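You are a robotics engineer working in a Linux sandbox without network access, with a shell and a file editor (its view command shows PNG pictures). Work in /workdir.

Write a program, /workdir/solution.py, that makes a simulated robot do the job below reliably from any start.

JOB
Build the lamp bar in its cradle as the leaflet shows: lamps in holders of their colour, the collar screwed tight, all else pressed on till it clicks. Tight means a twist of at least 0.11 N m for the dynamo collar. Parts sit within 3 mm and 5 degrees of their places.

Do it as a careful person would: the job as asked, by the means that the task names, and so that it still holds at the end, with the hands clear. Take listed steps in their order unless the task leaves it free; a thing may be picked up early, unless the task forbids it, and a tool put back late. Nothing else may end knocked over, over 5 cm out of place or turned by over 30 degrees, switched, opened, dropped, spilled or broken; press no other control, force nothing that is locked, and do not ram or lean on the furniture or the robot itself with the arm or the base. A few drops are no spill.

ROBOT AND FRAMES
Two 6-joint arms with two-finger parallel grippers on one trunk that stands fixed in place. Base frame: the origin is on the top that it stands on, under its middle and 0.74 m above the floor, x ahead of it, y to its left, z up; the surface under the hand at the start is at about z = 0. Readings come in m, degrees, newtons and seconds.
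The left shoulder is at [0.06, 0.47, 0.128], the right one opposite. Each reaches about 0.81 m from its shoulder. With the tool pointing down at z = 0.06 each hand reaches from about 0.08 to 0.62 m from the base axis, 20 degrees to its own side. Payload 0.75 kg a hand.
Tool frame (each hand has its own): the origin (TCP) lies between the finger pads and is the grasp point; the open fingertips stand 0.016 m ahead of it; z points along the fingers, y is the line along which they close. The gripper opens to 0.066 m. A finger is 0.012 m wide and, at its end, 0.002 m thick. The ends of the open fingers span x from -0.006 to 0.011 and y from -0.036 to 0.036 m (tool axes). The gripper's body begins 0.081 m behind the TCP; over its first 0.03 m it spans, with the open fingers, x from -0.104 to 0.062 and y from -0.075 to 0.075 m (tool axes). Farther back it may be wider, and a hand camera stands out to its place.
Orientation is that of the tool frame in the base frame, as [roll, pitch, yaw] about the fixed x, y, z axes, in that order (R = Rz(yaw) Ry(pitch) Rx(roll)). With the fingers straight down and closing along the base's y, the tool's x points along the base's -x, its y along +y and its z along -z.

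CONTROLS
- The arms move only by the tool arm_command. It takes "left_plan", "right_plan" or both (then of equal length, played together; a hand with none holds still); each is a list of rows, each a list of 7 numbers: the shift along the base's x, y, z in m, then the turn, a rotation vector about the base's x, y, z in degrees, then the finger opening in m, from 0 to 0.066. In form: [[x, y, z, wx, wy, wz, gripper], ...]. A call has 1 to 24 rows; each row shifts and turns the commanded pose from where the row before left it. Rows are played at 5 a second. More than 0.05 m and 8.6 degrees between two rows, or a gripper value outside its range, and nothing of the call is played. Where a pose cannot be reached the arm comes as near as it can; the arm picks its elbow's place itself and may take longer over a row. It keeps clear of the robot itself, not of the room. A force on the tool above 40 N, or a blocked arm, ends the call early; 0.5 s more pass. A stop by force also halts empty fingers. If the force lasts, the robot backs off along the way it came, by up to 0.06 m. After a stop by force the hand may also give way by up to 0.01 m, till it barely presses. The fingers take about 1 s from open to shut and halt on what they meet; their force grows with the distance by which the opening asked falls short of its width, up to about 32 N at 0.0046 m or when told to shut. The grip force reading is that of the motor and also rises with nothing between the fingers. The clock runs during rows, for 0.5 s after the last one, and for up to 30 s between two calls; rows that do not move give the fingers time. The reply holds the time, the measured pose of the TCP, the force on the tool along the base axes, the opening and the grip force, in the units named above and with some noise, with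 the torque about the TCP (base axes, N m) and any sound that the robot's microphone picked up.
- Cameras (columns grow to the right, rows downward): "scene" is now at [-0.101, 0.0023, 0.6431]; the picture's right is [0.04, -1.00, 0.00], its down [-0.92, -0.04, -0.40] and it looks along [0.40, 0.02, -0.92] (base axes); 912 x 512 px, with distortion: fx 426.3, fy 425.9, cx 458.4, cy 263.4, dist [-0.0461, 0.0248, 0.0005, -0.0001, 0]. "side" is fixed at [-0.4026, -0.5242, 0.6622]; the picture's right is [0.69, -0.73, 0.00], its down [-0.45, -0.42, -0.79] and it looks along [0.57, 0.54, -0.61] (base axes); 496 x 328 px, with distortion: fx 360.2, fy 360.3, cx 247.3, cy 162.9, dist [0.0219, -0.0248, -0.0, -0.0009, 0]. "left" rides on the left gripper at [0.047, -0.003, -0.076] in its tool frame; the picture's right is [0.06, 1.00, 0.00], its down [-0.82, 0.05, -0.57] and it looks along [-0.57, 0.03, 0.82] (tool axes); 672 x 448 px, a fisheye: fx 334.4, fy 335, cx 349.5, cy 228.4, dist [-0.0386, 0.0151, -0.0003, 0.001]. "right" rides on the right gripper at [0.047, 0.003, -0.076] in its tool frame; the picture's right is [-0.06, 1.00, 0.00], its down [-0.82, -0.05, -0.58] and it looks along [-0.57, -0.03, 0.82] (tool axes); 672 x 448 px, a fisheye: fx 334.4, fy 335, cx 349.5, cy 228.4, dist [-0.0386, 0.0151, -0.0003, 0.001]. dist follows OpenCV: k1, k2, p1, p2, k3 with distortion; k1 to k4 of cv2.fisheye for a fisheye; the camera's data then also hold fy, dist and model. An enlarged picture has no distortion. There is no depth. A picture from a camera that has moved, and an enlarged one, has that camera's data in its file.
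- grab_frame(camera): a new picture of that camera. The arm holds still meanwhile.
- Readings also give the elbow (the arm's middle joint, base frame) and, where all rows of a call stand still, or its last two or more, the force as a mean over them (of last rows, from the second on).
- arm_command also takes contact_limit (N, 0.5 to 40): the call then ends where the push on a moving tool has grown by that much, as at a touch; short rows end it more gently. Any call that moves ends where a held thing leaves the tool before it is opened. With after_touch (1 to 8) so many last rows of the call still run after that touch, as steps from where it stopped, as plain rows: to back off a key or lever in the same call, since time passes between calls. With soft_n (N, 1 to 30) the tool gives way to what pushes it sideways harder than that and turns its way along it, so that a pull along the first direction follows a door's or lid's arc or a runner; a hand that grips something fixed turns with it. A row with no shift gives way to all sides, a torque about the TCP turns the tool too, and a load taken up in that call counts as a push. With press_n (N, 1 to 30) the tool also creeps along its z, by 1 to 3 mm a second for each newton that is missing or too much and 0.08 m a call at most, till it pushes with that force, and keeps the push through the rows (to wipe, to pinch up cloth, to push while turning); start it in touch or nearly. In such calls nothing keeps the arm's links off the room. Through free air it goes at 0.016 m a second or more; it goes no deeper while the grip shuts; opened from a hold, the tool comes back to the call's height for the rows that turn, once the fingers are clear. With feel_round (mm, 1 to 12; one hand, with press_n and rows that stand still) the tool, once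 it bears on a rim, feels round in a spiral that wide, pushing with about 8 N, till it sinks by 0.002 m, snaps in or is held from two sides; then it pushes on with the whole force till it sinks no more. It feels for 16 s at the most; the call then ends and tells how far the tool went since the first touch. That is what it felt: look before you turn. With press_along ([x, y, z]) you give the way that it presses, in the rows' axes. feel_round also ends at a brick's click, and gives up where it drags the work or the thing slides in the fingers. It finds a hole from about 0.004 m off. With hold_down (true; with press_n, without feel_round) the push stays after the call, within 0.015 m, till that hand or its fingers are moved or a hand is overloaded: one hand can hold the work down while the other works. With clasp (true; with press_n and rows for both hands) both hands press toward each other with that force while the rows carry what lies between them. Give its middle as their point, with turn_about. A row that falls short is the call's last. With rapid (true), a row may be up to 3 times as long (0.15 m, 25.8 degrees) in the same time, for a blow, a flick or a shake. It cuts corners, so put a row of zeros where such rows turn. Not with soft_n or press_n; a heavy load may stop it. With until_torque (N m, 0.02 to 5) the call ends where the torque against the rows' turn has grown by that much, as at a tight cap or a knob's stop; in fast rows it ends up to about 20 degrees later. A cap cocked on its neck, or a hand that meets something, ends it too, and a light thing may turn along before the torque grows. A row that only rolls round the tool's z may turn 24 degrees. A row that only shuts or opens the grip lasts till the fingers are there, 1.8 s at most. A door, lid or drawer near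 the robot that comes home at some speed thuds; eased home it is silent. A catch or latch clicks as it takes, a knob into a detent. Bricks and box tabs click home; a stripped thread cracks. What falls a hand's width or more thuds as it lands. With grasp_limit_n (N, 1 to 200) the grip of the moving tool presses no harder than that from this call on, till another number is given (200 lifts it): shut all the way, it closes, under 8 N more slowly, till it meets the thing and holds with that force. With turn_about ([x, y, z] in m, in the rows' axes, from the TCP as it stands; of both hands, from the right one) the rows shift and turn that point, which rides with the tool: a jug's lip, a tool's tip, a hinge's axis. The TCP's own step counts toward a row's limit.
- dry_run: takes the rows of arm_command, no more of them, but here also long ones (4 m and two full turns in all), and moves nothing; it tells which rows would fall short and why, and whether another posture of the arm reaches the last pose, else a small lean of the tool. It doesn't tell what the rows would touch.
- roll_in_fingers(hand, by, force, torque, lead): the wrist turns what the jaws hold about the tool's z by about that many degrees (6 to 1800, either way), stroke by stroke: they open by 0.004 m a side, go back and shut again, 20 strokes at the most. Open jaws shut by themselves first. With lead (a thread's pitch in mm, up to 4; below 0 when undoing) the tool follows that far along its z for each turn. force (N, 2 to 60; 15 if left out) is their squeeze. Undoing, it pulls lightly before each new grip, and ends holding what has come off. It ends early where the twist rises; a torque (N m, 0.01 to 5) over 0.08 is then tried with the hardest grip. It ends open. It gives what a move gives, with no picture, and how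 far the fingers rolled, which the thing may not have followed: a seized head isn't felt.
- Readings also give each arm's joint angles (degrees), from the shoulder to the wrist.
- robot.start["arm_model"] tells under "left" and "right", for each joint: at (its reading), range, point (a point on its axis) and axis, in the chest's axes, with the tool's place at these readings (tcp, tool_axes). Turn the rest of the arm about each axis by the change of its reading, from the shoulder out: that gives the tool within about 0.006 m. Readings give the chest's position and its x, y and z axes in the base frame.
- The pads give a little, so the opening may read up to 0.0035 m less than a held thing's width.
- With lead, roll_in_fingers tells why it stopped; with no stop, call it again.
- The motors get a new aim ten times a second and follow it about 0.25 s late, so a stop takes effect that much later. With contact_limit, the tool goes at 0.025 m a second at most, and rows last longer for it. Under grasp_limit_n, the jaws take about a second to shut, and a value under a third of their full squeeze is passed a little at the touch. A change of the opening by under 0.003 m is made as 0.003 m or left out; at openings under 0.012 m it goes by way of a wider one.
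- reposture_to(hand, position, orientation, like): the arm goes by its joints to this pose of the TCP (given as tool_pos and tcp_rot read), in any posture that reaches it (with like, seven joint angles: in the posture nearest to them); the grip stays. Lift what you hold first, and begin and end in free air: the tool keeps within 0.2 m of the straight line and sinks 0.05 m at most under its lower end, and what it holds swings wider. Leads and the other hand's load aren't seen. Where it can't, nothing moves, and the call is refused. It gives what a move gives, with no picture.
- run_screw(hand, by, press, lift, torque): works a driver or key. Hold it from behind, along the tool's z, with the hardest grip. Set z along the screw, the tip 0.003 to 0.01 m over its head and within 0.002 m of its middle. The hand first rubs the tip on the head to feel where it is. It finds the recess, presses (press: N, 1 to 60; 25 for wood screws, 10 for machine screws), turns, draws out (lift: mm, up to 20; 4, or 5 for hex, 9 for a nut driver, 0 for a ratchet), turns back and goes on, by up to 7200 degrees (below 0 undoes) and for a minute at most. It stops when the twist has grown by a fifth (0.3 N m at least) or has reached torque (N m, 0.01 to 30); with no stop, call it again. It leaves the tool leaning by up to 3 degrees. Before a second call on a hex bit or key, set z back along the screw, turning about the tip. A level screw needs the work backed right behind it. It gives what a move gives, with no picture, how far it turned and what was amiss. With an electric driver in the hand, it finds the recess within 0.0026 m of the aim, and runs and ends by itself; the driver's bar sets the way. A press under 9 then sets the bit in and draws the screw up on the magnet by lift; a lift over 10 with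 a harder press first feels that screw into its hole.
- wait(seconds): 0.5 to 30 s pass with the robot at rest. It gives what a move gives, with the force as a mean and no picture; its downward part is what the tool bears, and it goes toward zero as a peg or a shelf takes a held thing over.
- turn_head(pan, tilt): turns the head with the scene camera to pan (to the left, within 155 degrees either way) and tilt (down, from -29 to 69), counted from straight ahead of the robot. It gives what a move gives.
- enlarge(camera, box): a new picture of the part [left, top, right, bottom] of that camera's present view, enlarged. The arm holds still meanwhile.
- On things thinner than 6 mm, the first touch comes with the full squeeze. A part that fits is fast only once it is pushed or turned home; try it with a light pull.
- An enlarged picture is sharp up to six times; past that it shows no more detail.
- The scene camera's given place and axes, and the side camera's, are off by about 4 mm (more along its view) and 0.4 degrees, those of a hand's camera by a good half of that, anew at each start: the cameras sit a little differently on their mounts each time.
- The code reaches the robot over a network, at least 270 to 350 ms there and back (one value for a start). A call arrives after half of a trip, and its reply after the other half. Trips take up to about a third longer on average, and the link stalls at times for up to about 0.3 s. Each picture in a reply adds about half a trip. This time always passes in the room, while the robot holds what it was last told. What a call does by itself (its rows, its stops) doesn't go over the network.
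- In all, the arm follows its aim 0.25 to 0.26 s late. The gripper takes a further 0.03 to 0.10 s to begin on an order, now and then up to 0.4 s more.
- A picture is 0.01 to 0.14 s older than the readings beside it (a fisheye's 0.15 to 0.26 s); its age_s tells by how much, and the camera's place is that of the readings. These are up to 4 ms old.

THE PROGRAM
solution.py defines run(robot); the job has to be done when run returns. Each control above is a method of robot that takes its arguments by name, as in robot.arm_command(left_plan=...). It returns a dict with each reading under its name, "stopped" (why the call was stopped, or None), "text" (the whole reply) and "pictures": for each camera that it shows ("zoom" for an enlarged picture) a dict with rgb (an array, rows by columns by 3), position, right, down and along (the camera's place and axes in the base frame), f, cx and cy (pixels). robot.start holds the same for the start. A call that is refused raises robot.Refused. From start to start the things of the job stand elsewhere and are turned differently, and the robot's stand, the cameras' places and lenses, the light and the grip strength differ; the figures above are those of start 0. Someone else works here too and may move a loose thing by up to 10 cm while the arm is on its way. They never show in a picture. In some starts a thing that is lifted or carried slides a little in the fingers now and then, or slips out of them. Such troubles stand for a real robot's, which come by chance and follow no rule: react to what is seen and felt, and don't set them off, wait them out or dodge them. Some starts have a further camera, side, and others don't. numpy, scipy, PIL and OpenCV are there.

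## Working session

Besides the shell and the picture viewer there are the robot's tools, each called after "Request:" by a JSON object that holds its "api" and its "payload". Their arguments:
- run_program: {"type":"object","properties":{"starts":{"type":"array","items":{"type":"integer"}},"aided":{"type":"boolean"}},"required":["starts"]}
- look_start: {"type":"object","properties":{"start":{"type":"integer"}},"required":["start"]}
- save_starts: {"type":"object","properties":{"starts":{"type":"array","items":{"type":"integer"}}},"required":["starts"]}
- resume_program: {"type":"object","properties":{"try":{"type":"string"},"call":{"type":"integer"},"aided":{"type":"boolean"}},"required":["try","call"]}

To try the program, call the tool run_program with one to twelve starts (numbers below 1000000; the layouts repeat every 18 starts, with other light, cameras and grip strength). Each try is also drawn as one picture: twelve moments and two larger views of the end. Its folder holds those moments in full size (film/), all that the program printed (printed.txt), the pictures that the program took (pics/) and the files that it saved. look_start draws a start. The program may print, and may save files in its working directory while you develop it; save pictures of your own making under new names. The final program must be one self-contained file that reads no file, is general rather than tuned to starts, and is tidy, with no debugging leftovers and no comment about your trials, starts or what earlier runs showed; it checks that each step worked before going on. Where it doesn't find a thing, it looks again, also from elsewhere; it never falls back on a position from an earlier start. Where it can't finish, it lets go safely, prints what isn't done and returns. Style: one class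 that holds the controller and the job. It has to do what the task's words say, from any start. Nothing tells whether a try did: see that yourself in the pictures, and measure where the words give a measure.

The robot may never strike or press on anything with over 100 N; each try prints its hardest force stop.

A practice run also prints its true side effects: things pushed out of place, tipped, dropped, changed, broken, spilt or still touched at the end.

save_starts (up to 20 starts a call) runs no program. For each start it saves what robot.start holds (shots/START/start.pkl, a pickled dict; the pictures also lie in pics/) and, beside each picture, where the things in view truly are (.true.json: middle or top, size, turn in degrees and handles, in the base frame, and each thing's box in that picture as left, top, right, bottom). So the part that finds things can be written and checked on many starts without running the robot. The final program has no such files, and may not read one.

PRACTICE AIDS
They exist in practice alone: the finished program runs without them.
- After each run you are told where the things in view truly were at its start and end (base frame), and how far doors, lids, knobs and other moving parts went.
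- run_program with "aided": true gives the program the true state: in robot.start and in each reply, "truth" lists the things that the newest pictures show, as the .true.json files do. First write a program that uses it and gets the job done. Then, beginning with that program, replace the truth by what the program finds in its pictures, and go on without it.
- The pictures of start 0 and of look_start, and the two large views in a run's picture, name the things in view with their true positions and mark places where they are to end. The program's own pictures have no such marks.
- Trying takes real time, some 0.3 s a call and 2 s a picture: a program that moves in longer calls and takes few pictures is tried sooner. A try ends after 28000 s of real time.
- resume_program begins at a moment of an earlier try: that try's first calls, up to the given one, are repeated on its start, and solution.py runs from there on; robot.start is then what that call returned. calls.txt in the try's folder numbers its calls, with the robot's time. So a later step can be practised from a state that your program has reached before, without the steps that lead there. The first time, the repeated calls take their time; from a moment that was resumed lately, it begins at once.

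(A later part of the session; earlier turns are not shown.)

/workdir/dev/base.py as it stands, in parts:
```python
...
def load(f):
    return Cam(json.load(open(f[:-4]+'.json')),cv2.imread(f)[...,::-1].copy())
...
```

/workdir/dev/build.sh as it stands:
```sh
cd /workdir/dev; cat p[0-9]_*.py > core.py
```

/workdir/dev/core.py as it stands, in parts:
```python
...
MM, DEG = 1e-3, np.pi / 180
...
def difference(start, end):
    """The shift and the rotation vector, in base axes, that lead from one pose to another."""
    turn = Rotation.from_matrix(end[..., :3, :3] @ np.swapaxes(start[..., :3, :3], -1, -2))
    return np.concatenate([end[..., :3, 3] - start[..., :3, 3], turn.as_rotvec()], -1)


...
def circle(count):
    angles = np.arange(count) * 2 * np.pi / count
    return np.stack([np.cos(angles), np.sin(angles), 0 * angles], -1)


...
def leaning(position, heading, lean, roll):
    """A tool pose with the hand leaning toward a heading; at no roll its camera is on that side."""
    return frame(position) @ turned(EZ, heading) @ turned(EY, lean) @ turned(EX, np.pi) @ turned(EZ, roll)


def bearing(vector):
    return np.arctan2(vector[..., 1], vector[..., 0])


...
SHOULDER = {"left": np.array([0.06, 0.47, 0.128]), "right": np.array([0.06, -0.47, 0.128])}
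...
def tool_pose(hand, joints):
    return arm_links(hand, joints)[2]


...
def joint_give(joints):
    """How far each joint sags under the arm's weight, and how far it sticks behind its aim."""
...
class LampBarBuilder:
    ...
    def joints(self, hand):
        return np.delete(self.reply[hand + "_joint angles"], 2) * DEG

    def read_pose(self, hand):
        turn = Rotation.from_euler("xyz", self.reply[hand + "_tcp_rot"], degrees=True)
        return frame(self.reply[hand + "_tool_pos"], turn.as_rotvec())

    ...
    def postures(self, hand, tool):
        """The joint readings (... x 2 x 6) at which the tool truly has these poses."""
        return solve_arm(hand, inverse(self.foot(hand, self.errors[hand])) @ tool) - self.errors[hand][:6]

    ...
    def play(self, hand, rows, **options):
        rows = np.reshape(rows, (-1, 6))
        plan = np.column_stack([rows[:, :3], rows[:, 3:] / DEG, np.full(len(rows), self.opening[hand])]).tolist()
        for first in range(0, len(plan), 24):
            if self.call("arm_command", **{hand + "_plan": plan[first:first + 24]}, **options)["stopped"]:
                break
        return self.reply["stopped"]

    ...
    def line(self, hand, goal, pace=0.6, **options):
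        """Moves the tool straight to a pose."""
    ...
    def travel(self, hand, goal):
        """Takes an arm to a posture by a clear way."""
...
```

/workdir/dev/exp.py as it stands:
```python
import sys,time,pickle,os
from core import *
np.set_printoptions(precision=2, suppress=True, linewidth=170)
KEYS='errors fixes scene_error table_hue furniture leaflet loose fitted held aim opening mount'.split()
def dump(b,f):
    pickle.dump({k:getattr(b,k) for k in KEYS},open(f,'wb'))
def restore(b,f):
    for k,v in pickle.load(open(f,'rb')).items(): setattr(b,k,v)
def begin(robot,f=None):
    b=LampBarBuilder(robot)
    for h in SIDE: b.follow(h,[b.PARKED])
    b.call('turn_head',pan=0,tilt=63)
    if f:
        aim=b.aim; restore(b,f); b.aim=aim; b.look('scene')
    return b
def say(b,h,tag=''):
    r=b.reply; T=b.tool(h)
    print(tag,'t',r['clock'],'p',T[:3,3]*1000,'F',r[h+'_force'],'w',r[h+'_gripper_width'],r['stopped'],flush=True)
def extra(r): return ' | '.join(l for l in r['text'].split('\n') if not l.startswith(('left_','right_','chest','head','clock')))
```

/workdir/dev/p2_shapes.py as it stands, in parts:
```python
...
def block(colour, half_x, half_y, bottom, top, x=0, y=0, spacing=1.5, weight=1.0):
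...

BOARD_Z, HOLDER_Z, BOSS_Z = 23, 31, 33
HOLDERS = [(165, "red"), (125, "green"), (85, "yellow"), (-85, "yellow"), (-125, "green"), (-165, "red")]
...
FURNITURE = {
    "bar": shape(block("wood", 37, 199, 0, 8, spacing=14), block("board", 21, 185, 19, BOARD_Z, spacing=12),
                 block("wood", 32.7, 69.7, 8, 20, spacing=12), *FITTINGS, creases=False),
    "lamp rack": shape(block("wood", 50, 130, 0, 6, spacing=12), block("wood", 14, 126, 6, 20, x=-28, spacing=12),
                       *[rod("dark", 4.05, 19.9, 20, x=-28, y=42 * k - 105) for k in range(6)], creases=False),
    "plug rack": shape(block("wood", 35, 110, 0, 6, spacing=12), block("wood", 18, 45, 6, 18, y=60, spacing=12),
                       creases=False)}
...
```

Request:
{"api": "run_program", "payload": {"starts": [0,1,3]}}

```text
start 0: the program ran to its end; ended at 180 s after 98 calls; force stops 0; side effects: none; picture: runs/009_start0/film.png
truly, at the start (base frame, m): dynamo middle [0.286, -0.333, 0.012], turned -116.0 degrees; dynamo collar middle [0.322, -0.232, 0.021], turned 105.0 degrees; blinker block middle [0.218, -0.125, 0.012], turned 50.0 degrees; red lamp middle [0.377, -0.019, 0.007], turned -158.0 degrees; green lamp middle [0.383, 0.028, 0.007], turned -51.0 degrees; yellow lamp middle [0.305, 0.321, 0.013], turned 18.0 degrees; yellow lamp middle [0.379, 0.221, 0.007], turned 155.0 degrees; green lamp middle [0.319, 0.383, 0.007], turned -101.0 degrees; red lamp middle [0.239, 0.114, 0.007], turned -145.0 degrees; lamp lens middle [0.378, 0.094, 0.012], turned -107.0 degrees; lamp lens middle [0.144, 0.267, 0.012], turned 90.0 degrees; lamp lens middle [0.239, 0.441, 0.012], turned -38.0 degrees; lamp lens middle [0.256, 0.374, 0.012],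 turned -89.0 degrees; lamp lens middle [0.368, 0.437, 0.012], turned -124.0 degrees; lamp lens middle [0.23, 0.203, 0.012], turned 125.0 degrees; propeller middle [0.047, -0.3, 0.008], turned -71.0 degrees
truly, at the end (base frame, m): dynamo middle [0.286, -0.333, 0.012], turned -116.0 degrees; dynamo collar middle [0.322, -0.232, 0.021], turned 105.0 degrees; blinker block middle [0.218, -0.125, 0.012], turned 50.0 degrees; red lamp middle [0.377, -0.019, 0.007], turned -158.0 degrees; green lamp middle [0.383, 0.028, 0.007], turned -51.0 degrees; yellow lamp middle [0.305, 0.321, 0.013], turned 18.0 degrees; yellow lamp middle [0.379, 0.221, 0.007], turned 155.0 degrees; green lamp middle [0.319, 0.383, 0.007], turned -101.0 degrees; red lamp middle [0.239, 0.114, 0.007], turned -145.0 degrees; lamp lens middle [0.378, 0.094, 0.012], turned -107.0 degrees; lamp lens middle [0.144, 0.267, 0.012], turned 90.0 degrees; lamp lens middle [0.239, 0.441, 0.012], turned -38.0 degrees; lamp lens middle [0.256, 0.374, 0.012], turned -89.0 degrees; lamp lens middle [0.368, 0.437, 0.012], turned -124.0 degrees; lamp lens middle [0.23, 0.203, 0.012], turned 125.0 degrees; propeller middle [0.047, -0.3, 0.008], turned -71.0 degrees
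survey 60.03500294685364
left True [ 69.1 -12.3 119.2   0.1  63.3   0.2] [ 0.63 -3.57  4.44 -0.6  -1.24 -1.02] 33.6
left True [ 76.7  11.7 108.5   1.   21.6   0.4] [-1.08 -1.41  0.22 -0.05  0.18 -0.09] 36.4
left True [ 88.9   7.9 113.7 -43.5  67.   90.9] [ 0.12 -0.38  0.57  0.29  0.31 -0.23] 40.3
left True [  71.     6.5  106.4  -13.2   52.  -107.8] [0.6  0.51 0.14 0.03 0.02 0.02] 46.9
left True [  36.     2.5  120.4   45.4   66.4 -104. ] [ 1.02 -0.15  0.36 -0.06  0.11  0.12] 51.2
left True [ 44.7 -28.7 129.7  22.5  51.2 109.8] [-0.24 -0.15 -1.09  0.05  0.01  0.01] 58.1
left True [  62.2   11.1  100.1  -10.2   86.4 -139.8] [ 0.13 -0.15 -0.16 -0.01 -0.07  0.  ] 68.7
[ 0.47  0.09 -0.39 -1.25 -0.48 -0.11 -0.34 -1.55  2.64 -0.11  0.4  -0.03 -0.9  -0.8  -1.26 -0.24  0.06  0.05]
right True [ 73.    0.  106.2   0.2  63.8  -0.3] [ 4.65 -3.6   2.01 -2.05 -2.25  1.59] 79.5
right True [78.7 23.1 90.6  2.3 25.6  1.5] [-2.69  1.47  0.22  0.15  0.46  0.2 ] 82.5
right True [ 89.6  17.9  98.8 -41.2  67.1  86.2] [ 0.82 -0.84 -0.1   0.07  0.08 -0.14] 86.4
right True [  73.7   17.4   89.   -10.1   55.7 -109.6] [ 0.68 -1.41 -0.32 -0.08 -0.04 -0.05] 92.8
right True [ 44.5  12.  107.5  47.4  65.7 -98.9] [ 1.09 -0.3   0.16  0.01  0.41 -0.09] 97.0
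right True [ 54.4 -17.9 121.7  22.8  44.8 113. ] [-0.49  0.13 -0.24 -0.05 -0.07 -0.04] 103.8
right True [  67.4   21.3   83.7   -8.3   90.2 -141.9] [ 0.19  0.34 -0.25 -0.01  0.03  0.01] 114.2
[ 0.92 -0.08 -0.34 -2.88  1.42  0.28  5.18 -0.05  1.79 -0.28  0.21  0.06  1.42  0.99 -1.87  0.02  0.12  0.06]
time 161.38498997688293
hover t 125.6 p [100.75 234.4   48.27] F [0.4, -0.2, 1.7] w 0.0 None
[ 1.76  0.4  -1.83] [ 1.07 -0.9   0.92] 6.200000000000017
touch [-0.49 -2.24  2.77] [-1.1, 4.8, 7.2] left joints allow a turn about the tool's z of: [250.0, -90.0]
hover t 137.8 p [171.13  81.25  67.96] F [-1.8, 4.9, 0.0] w 0.0 None
[0.25 0.37 1.62] [-0.82  0.78 -0.13] 6.300000000000011
touch [ 0.74 -1.23  0.91] [-0.1, -0.3, 13.6] left joints allow a turn about the tool's z of: [250.0, -100.0]
hover t 155.6 p [  95.31 -160.78   43.27] F [0.5, 0.1, 1.9] w 0.0 None
[ 0.96 -1.93  1.5 ] [ 0.42 -0.49 -0.83] 6.100000000000023
touch [-0.63  4.11  3.83] [0.5, -0.1, 2.3] right joints allow a turn about the tool's z of: [90.0, -250.0]
hover t 167.8 p [170.83   3.51  66.46] F [-0.3, -6.4, -0.2] w 0.0 None
[-0.51 -0.27 -3.24] [0.7  0.11 0.04] 4.0
touch [-0.38  4.15  5.96] [0.0, 1.5, 1.4] right joints allow a turn about the tool's z of: [90.0, -250.0]

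start 1: the program ran to its end; ended at 176 s after 90 calls; force stops 0; side effects: none; picture: runs/009_start1/film.png
truly, at the start (base frame, m): dynamo middle [0.306, -0.232, 0.012], turned -177.0 degrees; dynamo collar middle [0.503, -0.215, 0.021], turned -159.0 degrees; blinker block middle [0.365, -0.398, 0.007], turned -11.0 degrees; red lamp middle [0.349, 0.367, 0.007], turned 80.0 degrees; green lamp middle [0.336, 0.118, 0.007], turned -111.0 degrees; yellow lamp middle [0.31, 0.305, 0.007], turned -173.0 degrees; yellow lamp middle [0.463, 0.016, 0.007], turned 68.0 degrees; green lamp middle [0.498, 0.165, 0.007], turned 53.0 degrees; red lamp middle [0.255, 0.278, 0.007], turned 153.0 degrees; lamp lens middle [0.341, 0.178, 0.013], turned -171.0 degrees; lamp lens middle [0.46, 0.434, 0.012], turned 120.0 degrees; lamp lens middle [0.432, 0.134, 0.018], turned -65.0 degrees; lamp lens middle [0.471, -0.128, 0.012], turned 30.0 degrees; lamp lens middle [0.225, 0.408, 0.012], turned -82.0 degrees; lamp lens middle [0.479, -0.04, 0.012], turned -107.0 degrees; propeller middle [0.291, -0.37, 0.008], turned 151.0 degrees
truly, at the end (base frame, m): dynamo middle [0.306, -0.232, 0.012], turned -177.0 degrees; dynamo collar middle [0.503, -0.215, 0.021], turned -159.0 degrees; blinker block middle [0.365, -0.398, 0.007], turned -11.0 degrees; red lamp middle [0.349, 0.367, 0.007], turned 80.0 degrees; green lamp middle [0.336, 0.118, 0.007], turned -111.0 degrees; yellow lamp middle [0.31, 0.305, 0.007], turned -173.0 degrees; yellow lamp middle [0.463, 0.016, 0.007], turned 68.0 degrees; green lamp middle [0.498, 0.165, 0.007], turned 53.0 degrees; red lamp middle [0.255, 0.278, 0.007], turned 153.0 degrees; lamp lens middle [0.341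, 0.178, 0.013], turned -171.0 degrees; lamp lens middle [0.46, 0.434, 0.012], turned 120.0 degrees; lamp lens middle [0.432, 0.134, 0.018], turned -65.0 degrees; lamp lens middle [0.471, -0.128, 0.012], turned 30.0 degrees; lamp lens middle [0.225, 0.408, 0.012], turned -82.0 degrees; lamp lens middle [0.479, -0.04, 0.012], turned -107.0 degrees; propeller middle [0.291, -0.37, 0.008], turned 151.0 degrees
survey 50.83244252204895
left True [ 54.2  -4.1 110.9   0.2  63.3  -0.3] [ 3.35  2.04 -0.91  1.03 -1.42 -0.52] 31.9
left True [ 66.8  15.9 101.7   1.6  23.1   0. ] [-4.77  1.95 -2.22  0.23 -1.2  -0.27] 34.9
left True [ 73.5  14.4 102.8 -40.7  67.4  86.1] [ 0.21 -3.09 -0.69  0.29  0.06 -0.06] 39.1
left True [  58.9   14.8   92.6   -9.8   56.5 -110.7] [ 1.01 -2.2   4.88  0.05 -0.04 -0.09] 45.8
left True [ 27.   11.9 107.2  46.5  67.1 -99.5] [ 0.95 -0.12  1.18  0.62 -0.3   0.14] 50.4
left True [ 33.5 -16.4 120.1  25.   47.1 109.5] [-0.01  0.24 -0.98 -0.1  -0.04  0.01] 57.1
left True [  48.8   22.2   81.8   -8.1   92.3 -144. ] [ 0.58 -0.3   0.04  0.03 -0.04 -0.01] 67.6
[ 0.43  0.57  0.07 -2.59 -0.38  0.49 -2.24 -0.67  2.66  0.23 -0.6  -0.03 -1.28 -1.29 -1.06 -0.28  0.06  0.05]
right True [60.3  8.3 95.5  0.3 66.6  0.3] [-1.26 10.64  4.21  3.   -0.46 -2.64] 78.4
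right True [69.3 28.7 81.6 -0.6 33.  -3.1] [-0.57  0.5   0.84  0.16  0.31  0.1 ] 82.0
right True [ 76.5  25.5  86.8 -43.4  73.2  78.2] [-1.29 -1.35 -0.58 -0.38  0.13 -0.31] 86.0
right True [  63.4   27.5   74.6  -13.3   64.  -114.7] [ 0.51 -0.68  0.36 -0.13 -0.09 -0.11] 92.5
right True [ 36.   21.6  93.   42.3  71.3 -96.7] [ 1.03 -0.56 -0.3  -0.19  0.06 -0.03] 96.9
right True [ 43.   -5.5 109.2  20.   48.5 109.6] [-0.29 -0.19  0.13 -0.05 -0.11 -0.05] 103.8
right True [  55.2   35.1   61.3  -12.1  102.5 -148.3] [-0.14 -0.17 -0.26  0.03  0.04  0.02] 114.3
[ 0.26 -0.35 -0.27  0.68 -2.26  2.81 -3.21  0.1   2.26 -0.4   0.25  0.02 -0.92  0.51  0.82 -0.47  0.02  0.08]
time 147.1055200099945
hover t 125.6 p [201.16 235.82  49.48] F [1.8, -0.5, 1.7] w 0.0 None
[ 1.54 -1.58 -0.05] [-0.13  0.21 -0.62] 4.599999999999994
touch [-0.4   0.18  3.33] [0.0, -1.0, 2.2] left joints allow a turn about the tool's z of: [230.0, -110.0]
hover t 136.3 p [269.44  86.5   69.05] F [-2.4, 4.6, -0.9] w 0.0 None
[-0.16  1.53 -1.34] [-0.24 -0.4  -0.25] 6.599999999999994
touch [ 2.68 -3.97  7.64] [0.7, -1.2, 1.4] left joints allow a turn about the tool's z of: [230.0, -110.0]
hover t 153.6 p [ 203.34 -160.03   47.18] F [0.3, 0.6, 1.8] w 0.0 None
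[ 0.52 -0.6  -0.37] [-0.69 -0.11 -0.15] 4.300000000000011
touch [2.32 3.81 2.74] [0.9, -0.1, 2.9] right joints allow a turn about the tool's z of: [110.0, -230.0]
hover t 164.3 p [268.99   7.79  64.9 ] F [-2.9, -7.5, -0.6] w 0.0 None
[-1.08 -1.35 -1.16] [ 0.66 -0.35  0.26] 3.3000000000000114
touch [1.65 4.66 5.58] [1.7, 3.6, 1.9] right joints allow a turn about the tool's z of: [110.0, -230.0]

start 3: the program ran to its end; ended at 172 s after 89 calls; force stops 0; side effects: none; picture: runs/009_start3/film.png
truly, at the start (base frame, m): dynamo middle [0.166, -0.176, 0.012], turned -5.0 degrees; dynamo collar middle [0.354, -0.111, 0.027], turned 144.0 degrees; blinker block middle [0.442, -0.216, 0.007], turned 25.0 degrees; red lamp middle [0.419, 0.297, 0.013], turned -65.0 degrees; green lamp middle [0.475, 0.362, 0.007], turned -104.0 degrees; yellow lamp middle [0.199, -0.033, 0.007], turned 27.0 degrees; yellow lamp middle [0.207, 0.293, 0.007], turned 162.0 degrees; green lamp middle [0.479, 0.166, 0.007], turned -76.0 degrees; red lamp middle [0.271, 0.319, 0.007], turned -121.0 degrees; lamp lens middle [0.331, 0.147, 0.012], turned -18.0 degrees; lamp lens middle [0.223, 0.387, 0.012], turned 14.0 degrees; lamp lens middle [0.332, 0.293, 0.012], turned -180.0 degrees; lamp lens middle [0.506, 0.275, 0.012], turned 21.0 degrees; lamp lens middle [0.396, 0.043, 0.013], turned -83.0 degrees; lamp lens middle [0.47, 0.0, 0.012], turned 41.0 degrees; propeller middle [0.227, -0.314, 0.008], turned -87.0 degrees
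truly, at the end (base frame, m): dynamo middle [0.166, -0.176, 0.012], turned -5.0 degrees; dynamo collar middle [0.354, -0.111, 0.027], turned 144.0 degrees; blinker block middle [0.442, -0.216, 0.007], turned 25.0 degrees; red lamp middle [0.419, 0.297, 0.013], turned -65.0 degrees; green lamp middle [0.475, 0.362, 0.007], turned -104.0 degrees; yellow lamp middle [0.199, -0.033, 0.007], turned 27.0 degrees; yellow lamp middle [0.207, 0.293, 0.007], turned 162.0 degrees; green lamp middle [0.479, 0.166, 0.007], turned -76.0 degrees; red lamp middle [0.271, 0.319, 0.007], turned -121.0 degrees; lamp lens middle [0.331, 0.147, 0.012], turned -18.0 degrees; lamp lens middle [0.223, 0.387, 0.012], turned 14.0 degrees; lamp lens middle [0.332, 0.293, 0.012], turned -180.0 degrees; lamp lens middle [0.506, 0.275, 0.012], turned 21.0 degrees; lamp lens middle [0.396, 0.043, 0.013], turned -83.0 degrees; lamp lens middle [0.47, 0.0, 0.012], turned 41.0 degrees; propeller middle [0.227, -0.314, 0.008], turned -87.0 degrees
survey 51.98988628387451
left True [ 55.5  -4.1 110.4  -0.2  63.9  -0.1] [ 4.55  4.37 -2.19  3.11 -1.73 -1.21] 31.5
left True [ 67.4  15.2 102.3   3.1  21.5  -0.1] [-5.88  1.8   3.2  -0.15  0.89 -0.3 ] 34.5
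left True [ 74.8  14.  104.5 -40.4  65.7  87.4] [-0.85 -2.28 -0.53  0.3   0.1  -0.2 ] 38.8
left True [  59.5   13.5   95.7  -10.4   52.8 -109.4] [ 0.23 -0.41  1.06  0.06 -0.21  0.01] 45.2
left True [  26.9   10.4  109.    47.2   64.3 -100.4] [ 0.29  0.98 -0.89  0.04 -0.25 -0.08] 49.6
left True [ 34.  -17.5 119.8  24.6  46.7 110.7] [-0.14  0.12 -0.64  0.08 -0.09  0.07] 56.5
left True [  49.1   21.3   83.6   -7.3   89.8 -143.9] [-0.09  0.41  0.38  0.   -0.03  0.02] 66.9
[ 1.27 -0.08  0.41 -3.45  1.48  1.05  3.04 -3.02  2.54  0.15  0.01 -0.08  2.85  0.    2.12 -0.25  0.04 -0.03]
right True [61.1  6.4 97.9 -0.1 65.9 -0.1] [-3.32 -4.93  2.48 -1.48 -0.87  2.65] 77.5
right True [69.2 28.3 82.3  1.8 29.1  1.4] [ 3.2   1.76 -0.37  0.03 -0.11 -0.12] 80.7
right True [ 77.6  24.4  88.7 -42.   68.9  84.4] [-1.28 -0.56 -0.47 -0.17  0.34 -0.26] 84.5
right True [  64.    26.2   76.4  -11.5   60.3 -109.2] [-0.07 -0.33 -0.01 -0.02 -0.07 -0.01] 90.8
right True [ 36.2  20.6  94.5  44.3  67.5 -92.2] [ 0.98 -0.23 -0.25  0.02  0.14  0.06] 95.2
right True [ 43.8  -7.1 110.5  21.1  45.5 115.6] [-0.17 -0.08  0.45 -0.03 -0.07 -0.06] 102.0
right True [  56.4   32.8   64.9  -10.4   97.3 -142.6] [ 0.12  0.04 -0.13 -0.02 -0.03 -0.01] 112.1
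[ 0.2  -0.5  -0.11 -1.14  1.2  -2.25 -2.87  0.89  1.12 -0.27  0.42  0.01 -1.01 -0.02 -2.58 -0.16 -0.06 -0.07]
time 148.59299612045288
hover t 123.2 p [196.3  231.48  48.51] F [1.5, 0.3, 2.3] w 0.0 None
[-0.43 -1.19  0.33] [ 0.32 -0.2   0.08] 6.299999999999983
touch [ 1.71 -3.96  6.3 ] [-0.6, 0.8, 1.4] left joints allow a turn about the tool's z of: [230.0, -110.0]
hover t 135.8 p [263.5   80.94  67.64] F [-2.9, 4.8, -0.4] w 0.0 None
[1.11 0.27 0.36] [ 0.32 -0.12  0.37] 6.400000000000006
touch [ 0.26 -1.26  3.63] [0.6, -1.9, 1.8] left joints allow a turn about the tool's z of: [230.0, -110.0]
hover t 152.9 p [ 192.61 -161.21   48.23] F [0.2, 1.1, 1.6] w 0.0 None
[2.26 1.24 0.87] [ 0.05 -0.74  0.13] 4.300000000000011
touch [1.14 4.3  2.82] [-0.9, 0.0, 1.8] right joints allow a turn about the tool's z of: [100.0, -240.0]
hover t 163.6 p [263.29   4.62  66.54] F [-2.0, -5.2, -0.2] w 0.0 None
[ 0.59 -0.14  0.11] [ 0.59 -0.14  0.11] 0.0
touch [-0.72  0.76  0.68] [-0.1, -0.5, 11.1] right joints allow a turn about the tool's z of: [100.0, -240.0]
```

```bash
cd /workdir; sed -n 5,14p runs/006_start0/printed.txt | cut -c1-200; cd dev; python - <<'E'
s=open('p2_shapes.py').read()
s=s.replace("BOARD_Z, HOLDER_Z, BOSS_Z = 23, 31, 33","BOARD_Z, HOLDER_Z, BOSS_Z = 21, 29, 31").replace('block("wood", 37, 199, 0, 8,','block("wood", 37, 199, 0, 6,').replace('21, 185, 19, BOARD_Z','21, 185, 17, BOARD_Z').replace('32.7, 69.7, 8, 20','32.7, 69.7, 6, 18').replace('14, 126, 6, 20','14, 126, 6, 18').replace('4.05, 19.9, 20','4.05, 17.9, 18').replace('18, 45, 6, 18','18, 45, 6, 16')
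open('p2_shapes.py','w').write(s)
E
sh build.sh; cd ..; cat > solution.py <<'E'
import sys; sys.path.insert(0,'/workdir/dev')
from exp import *
def run(robot):
    b=begin(robot,'/workdir/runs/009_start0/state.pkl'); h='left'; log=[]
    B=b.furniture['bar']; p=(B@[0,0.085,0.14,1])[:3]; T=leaning(p,bearing(SHOULDER[h]-p),45*DEG,0)
    b.opening[h]=0.02; b.travel(h,b.postures(h,T)[0])
    def step(dq,n=1,rest=0):
        P=tool_pose(h,np.linspace(b.aim[h],b.aim[h]+dq*DEG,n+1)); b.aim[h]=b.aim[h]+dq*DEG
        b.play(h,np.vstack([difference(P[:-1],P[1:]),np.zeros((rest,6))])); log.append((b.aim[h],b.joints(h),b.read_pose(h),b.reply[h+'_force'],b.reply['clock']))
    d=np.array([1,1,-1,1,1,1.])
    for s in [1]*2+[0.1]*20+[0]*3+[-0.2]*20+[0]*2+[0.3]*12: step(d*s)
    for s in [0.5]*6: step(d*s,4)
    for s in [-1]*6: step(d*s,8)
    for s in [1]*6: step(d*s,1)
    for s in [-2,2,-2,2,-2,2]: step(d*s,2)
    pickle.dump(log,open('log.pkl','wb'))
E
```

```text
posture [ 89. -13. 143. -62.  49. 111.]
[[-0.7 -0.6 -0.4 -0.3 -0.6 -0.1  0.4  0.4  0.6  0.5  0.3  0.3  0.4  0.2 -0.3 -0.6 -0.8 -0.6 -0.5 -0.3 -0.1 -0.1 -0.1]
 [-0.8 -0.7 -0.8 -1.1 -0.9 -0.4 -0.4 -0.3 -0.3 -0.4 -0.1 -0.   0.1 -0.1 -0.7 -0.8 -1.  -0.9 -1.1 -0.9 -0.6 -0.6 -0.6]
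 [-0.   0.1 -0.1 -0.2 -0.2  0.4  0.6  0.8  0.8  0.9  1.   1.1  1.2  0.7  0.2 -0.  -0.   0.1 -0.1 -0.  -0.  -0.  -0. ]
 [-0.2 -0.1 -0.  -0.3  0.2  0.3  0.4  0.2  0.5  0.3  0.4  0.3  0.4  0.8  0.3  0.3 -0.2 -0.2 -0.1 -0.   0.4  0.6  0.6]
 [-0.7 -0.5 -0.3 -0.2 -0.4  0.1  0.2 -0.1  0.3  0.1 -0.1 -0.2 -0.1  0.  -0.4 -0.4 -0.8 -0.6 -0.3 -0.1 -0.2 -0.2 -0.2]
 [-0.5 -0.4 -0.3  0.1 -0.3  0.2  0.2  0.6  0.4  0.8 -0.1  0.3  0.5 -0.2 -0.7 -0.5 -0.4 -0.3 -0.2 -0.2 -0.2 -0.2 -0.2]]
dither [-0.   0.5  0.6  0.2  0.1 -0.1] [-0.   4.7 -5.7]
dither [ 0.1  0.5  0.7 -0.2 -0.3  0.5] [-0.6  3.3 -5.9]
dither [-0.1  0.3  0.7  0.3  0.  -0.2] [-0.   5.2 -5.5]
```

Request:
{"api": "run_program", "payload": {"starts": [0]}}

```text
start 0: the program ran to its end; ended at 111 s after 88 calls; force stops 0; side effects: none; picture: runs/010_start0/film.png
truly, at the start (base frame, m): dynamo middle [0.286, -0.333, 0.012], turned -116.0 degrees; dynamo collar middle [0.322, -0.232, 0.021], turned 105.0 degrees; blinker block middle [0.218, -0.125, 0.012], turned 50.0 degrees; red lamp middle [0.377, -0.019, 0.007], turned -158.0 degrees; green lamp middle [0.383, 0.028, 0.007], turned -51.0 degrees; yellow lamp middle [0.305, 0.321, 0.013], turned 18.0 degrees; yellow lamp middle [0.379, 0.221, 0.007], turned 155.0 degrees; green lamp middle [0.319, 0.383, 0.007], turned -101.0 degrees; red lamp middle [0.239, 0.114, 0.007], turned -145.0 degrees; lamp lens middle [0.378, 0.094, 0.012], turned -107.0 degrees; lamp lens middle [0.144, 0.267, 0.012], turned 90.0 degrees; lamp lens middle [0.239, 0.441, 0.012], turned -38.0 degrees; lamp lens middle [0.256, 0.374, 0.012], turned -89.0 degrees; lamp lens middle [0.368, 0.437, 0.012], turned -124.0 degrees; lamp lens middle [0.23, 0.203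, 0.012], turned 125.0 degrees; propeller middle [0.047, -0.3, 0.008], turned -71.0 degrees
truly, at the end (base frame, m): dynamo middle [0.286, -0.333, 0.012], turned -116.0 degrees; dynamo collar middle [0.322, -0.232, 0.021], turned 105.0 degrees; blinker block middle [0.218, -0.125, 0.012], turned 50.0 degrees; red lamp middle [0.377, -0.019, 0.007], turned -158.0 degrees; green lamp middle [0.383, 0.028, 0.007], turned -51.0 degrees; yellow lamp middle [0.305, 0.321, 0.013], turned 18.0 degrees; yellow lamp middle [0.379, 0.221, 0.007], turned 155.0 degrees; green lamp middle [0.319, 0.383, 0.007], turned -101.0 degrees; red lamp middle [0.239, 0.114, 0.007], turned -145.0 degrees; lamp lens middle [0.378, 0.094, 0.012], turned -107.0 degrees; lamp lens middle [0.144, 0.267, 0.012], turned 90.0 degrees; lamp lens middle [0.239, 0.441, 0.012], turned -38.0 degrees; lamp lens middle [0.256, 0.374, 0.012], turned -89.0 degrees; lamp lens middle [0.368, 0.437, 0.012], turned -124.0 degrees; lamp lens middle [0.23, 0.203, 0.012], turned 125.0 degrees; propeller middle [0.047, -0.3, 0.008], turned -71.0 degrees
```

```bash
cd /workdir/dev; cat > plot.py <<'E'
import numpy as np,cv2
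def plot(series,f='/tmp/a.png',W=1400,H=170):
    ims=[]
    for name,ys in series:
        ys=np.atleast_2d(ys); im=np.full((H,W,3),255,np.uint8); lo,hi=np.nanmin(ys),np.nanmax(ys)+1e-9
        if lo<0<hi: cv2.line(im,(0,int(H-10-(0-lo)/(hi-lo)*(H-20))),(W,int(H-10-(0-lo)/(hi-lo)*(H-20))),(200,200,200))
        for y,c in zip(ys,[(0,0,255),(255,0,0),(0,150,0),(0,0,0)]):
            p=np.int32(np.c_[np.linspace(10,W-10,len(y)),H-10-(y-lo)/(hi-lo)*(H-20)]); cv2.polylines(im,[p],False,c,1,cv2.LINE_AA)
            for q in p: cv2.circle(im,tuple(map(int,q)),2,c,-1)
        cv2.putText(im,f'{name} {lo:.2f}..{hi:.2f}',(5,14),0,0.5,(0,0,0)); im[-1]=0; ims.append(im)
    cv2.imwrite(f,np.vstack(ims))
E
python - <<'E'
from exp import *
from plot import plot
import glob
L=pickle.load(open(sorted(glob.glob('../runs/*/log.pkl'))[-1],'rb'))
A=np.array([l[0] for l in L])/DEG; Q=np.array([l[1] for l in L])/DEG
print(Q[0]); 
plot([(f'q{j}',[Q[:,j]-A[0,j],A[:,j]-A[0,j],Q[:,j]-A[:,j]]) for j in range(6)],H=220)
E
```

```text
[ 72.7 -17.3 138.6   0.4  15.9   2.2]
```

View /tmp/a.png

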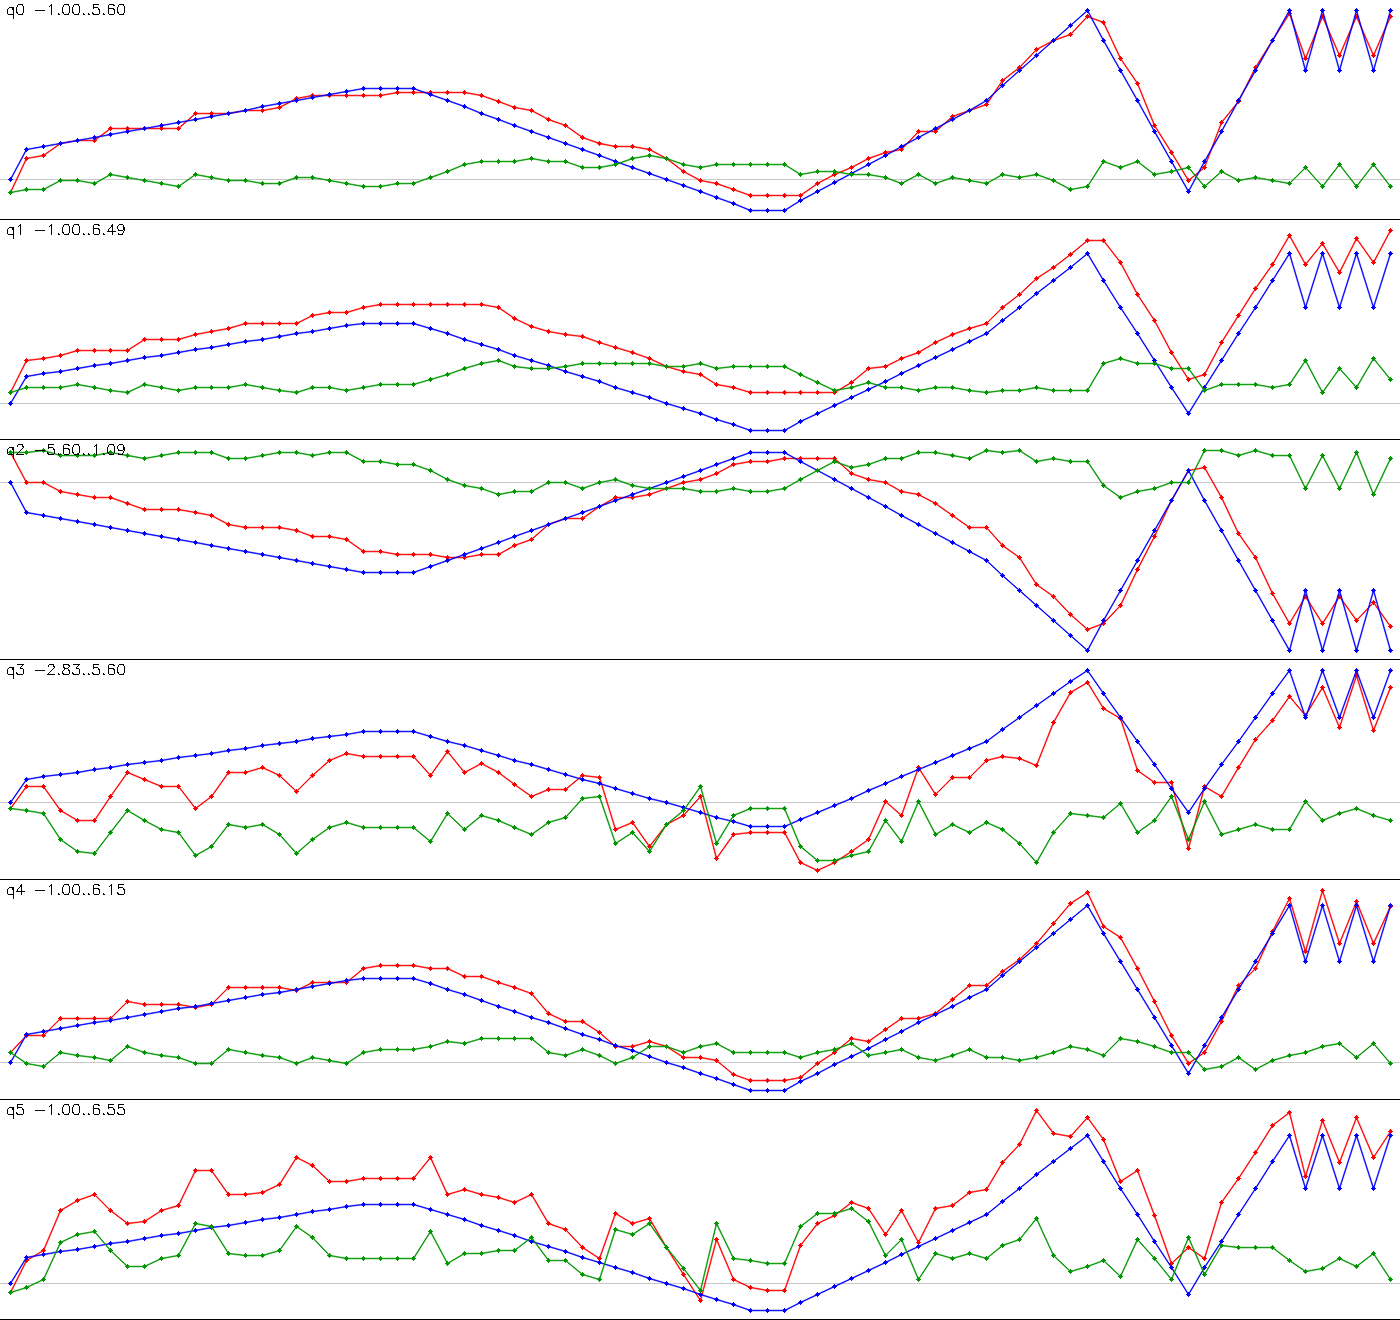

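```bash
cd /workdir/dev; python - <<'E'
from exp import *
import glob
L=pickle.load(open(sorted(glob.glob('../runs/*/log.pkl'))[-1],'rb'))
A=np.array([l[0] for l in L]); Q=np.array([l[1] for l in L]); P=np.array([l[2] for l in L])
d=difference(tool_pose('left',A),P)/([MM]*3+[DEG]*3)
for n,s in (('+.1',slice(2,22)),('-.2',slice(31,45)),('+.3',slice(52,59)),('+.5',slice(59,65)),('-1',slice(66,71)),('+1',slice(72,77))):
    print(n,d[s].mean(0),d[s].std(0),((Q-A)[s]/DEG).mean(0))
print(d[2:25,:3].T); print(np.array([l[3] for l in L])[18:34].T)
print(joint_give(Q[0])[0]/DEG,joint_give(Q[0])[1]/DEG)
E
```

```text
+.1 [ -0.03   5.91 -10.07   1.61   0.21   0.37] [0.68 0.24 0.38 0.13 0.17 0.1 ] [-0.03  0.57  0.91 -1.28  0.17  1.29]
-.2 [-2.75 -0.28 -8.59  1.49  0.6  -0.06] [0.5  0.44 0.58 0.12 0.18 0.15] [ 0.54  1.41 -0.17 -0.74  0.4   1.13]
+.3 [ -0.71   6.04 -10.14   1.64   0.35   0.28] [1.03 0.51 0.43 0.07 0.19 0.16] [ 0.    0.53  0.9  -0.94  0.26  1.01]
+.5 [ 0.19  5.87 -9.3   1.59  0.1   0.37] [0.81 0.43 0.53 0.04 0.22 0.1 ] [-0.01  0.51  0.82 -1.26  0.28  1.28]
-1 [-1.96  0.23 -9.02  1.63  0.57  0.02] [0.79 0.6  0.14 0.12 0.12 0.11] [ 0.37  1.45 -0.21 -0.65  0.57  0.95]
+1 [ -0.34   5.83 -10.78   1.6    0.25   0.38] [0.9  0.28 0.23 0.11 0.14 0.14] [ 0.05  0.67  0.97 -1.13  0.01  1.27]
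[[  0.88   0.14   0.39   0.95  -0.99  -1.63  -0.77   0.2    0.57  -0.66  -0.38  -0.8   -0.02   0.26   0.74   0.13  -0.38  -0.29   0.11   0.9    0.9    0.9    0.7 ]
 [  5.98   5.95   5.92   6.29   5.65   6.12   5.79   6.15   6.31   5.57   5.54   5.6    5.95   6.11   6.17   6.12   5.67   5.73   5.78   5.83   5.53   5.33   5.13]
 [-10.71 -10.32 -10.43 -10.04  -9.66  -9.27 -10.58 -10.19  -9.8  -10.61 -10.11  -9.82 -10.43 -10.14 -10.05  -9.56 -10.16 -10.07  -9.98  -9.49  -9.59  -9.39  -9.19]]
[[-1.4 -0.7 -0.8 -0.2  1.  -0.2  0.5  0.7 -0.4  1.   0.   0.3  1.4  1.   0.6  1.9]
 [ 3.6  4.   4.3  4.8  4.3  4.1  3.7  1.1 -0.6 -2.7 -2.5 -4.9 -5.1 -4.5 -4.  -4.6]
 [-1.  -0.1 -1.2 -1.6 -1.4 -0.7 -0.4  0.   0.5  0.5 -0.7  0.8  0.5  0.4  0.5  0.2]]
[0.   0.62 0.5  0.   0.   0.  ] [0.3  0.42 0.45 0.2  0.2  0.3 ]
```

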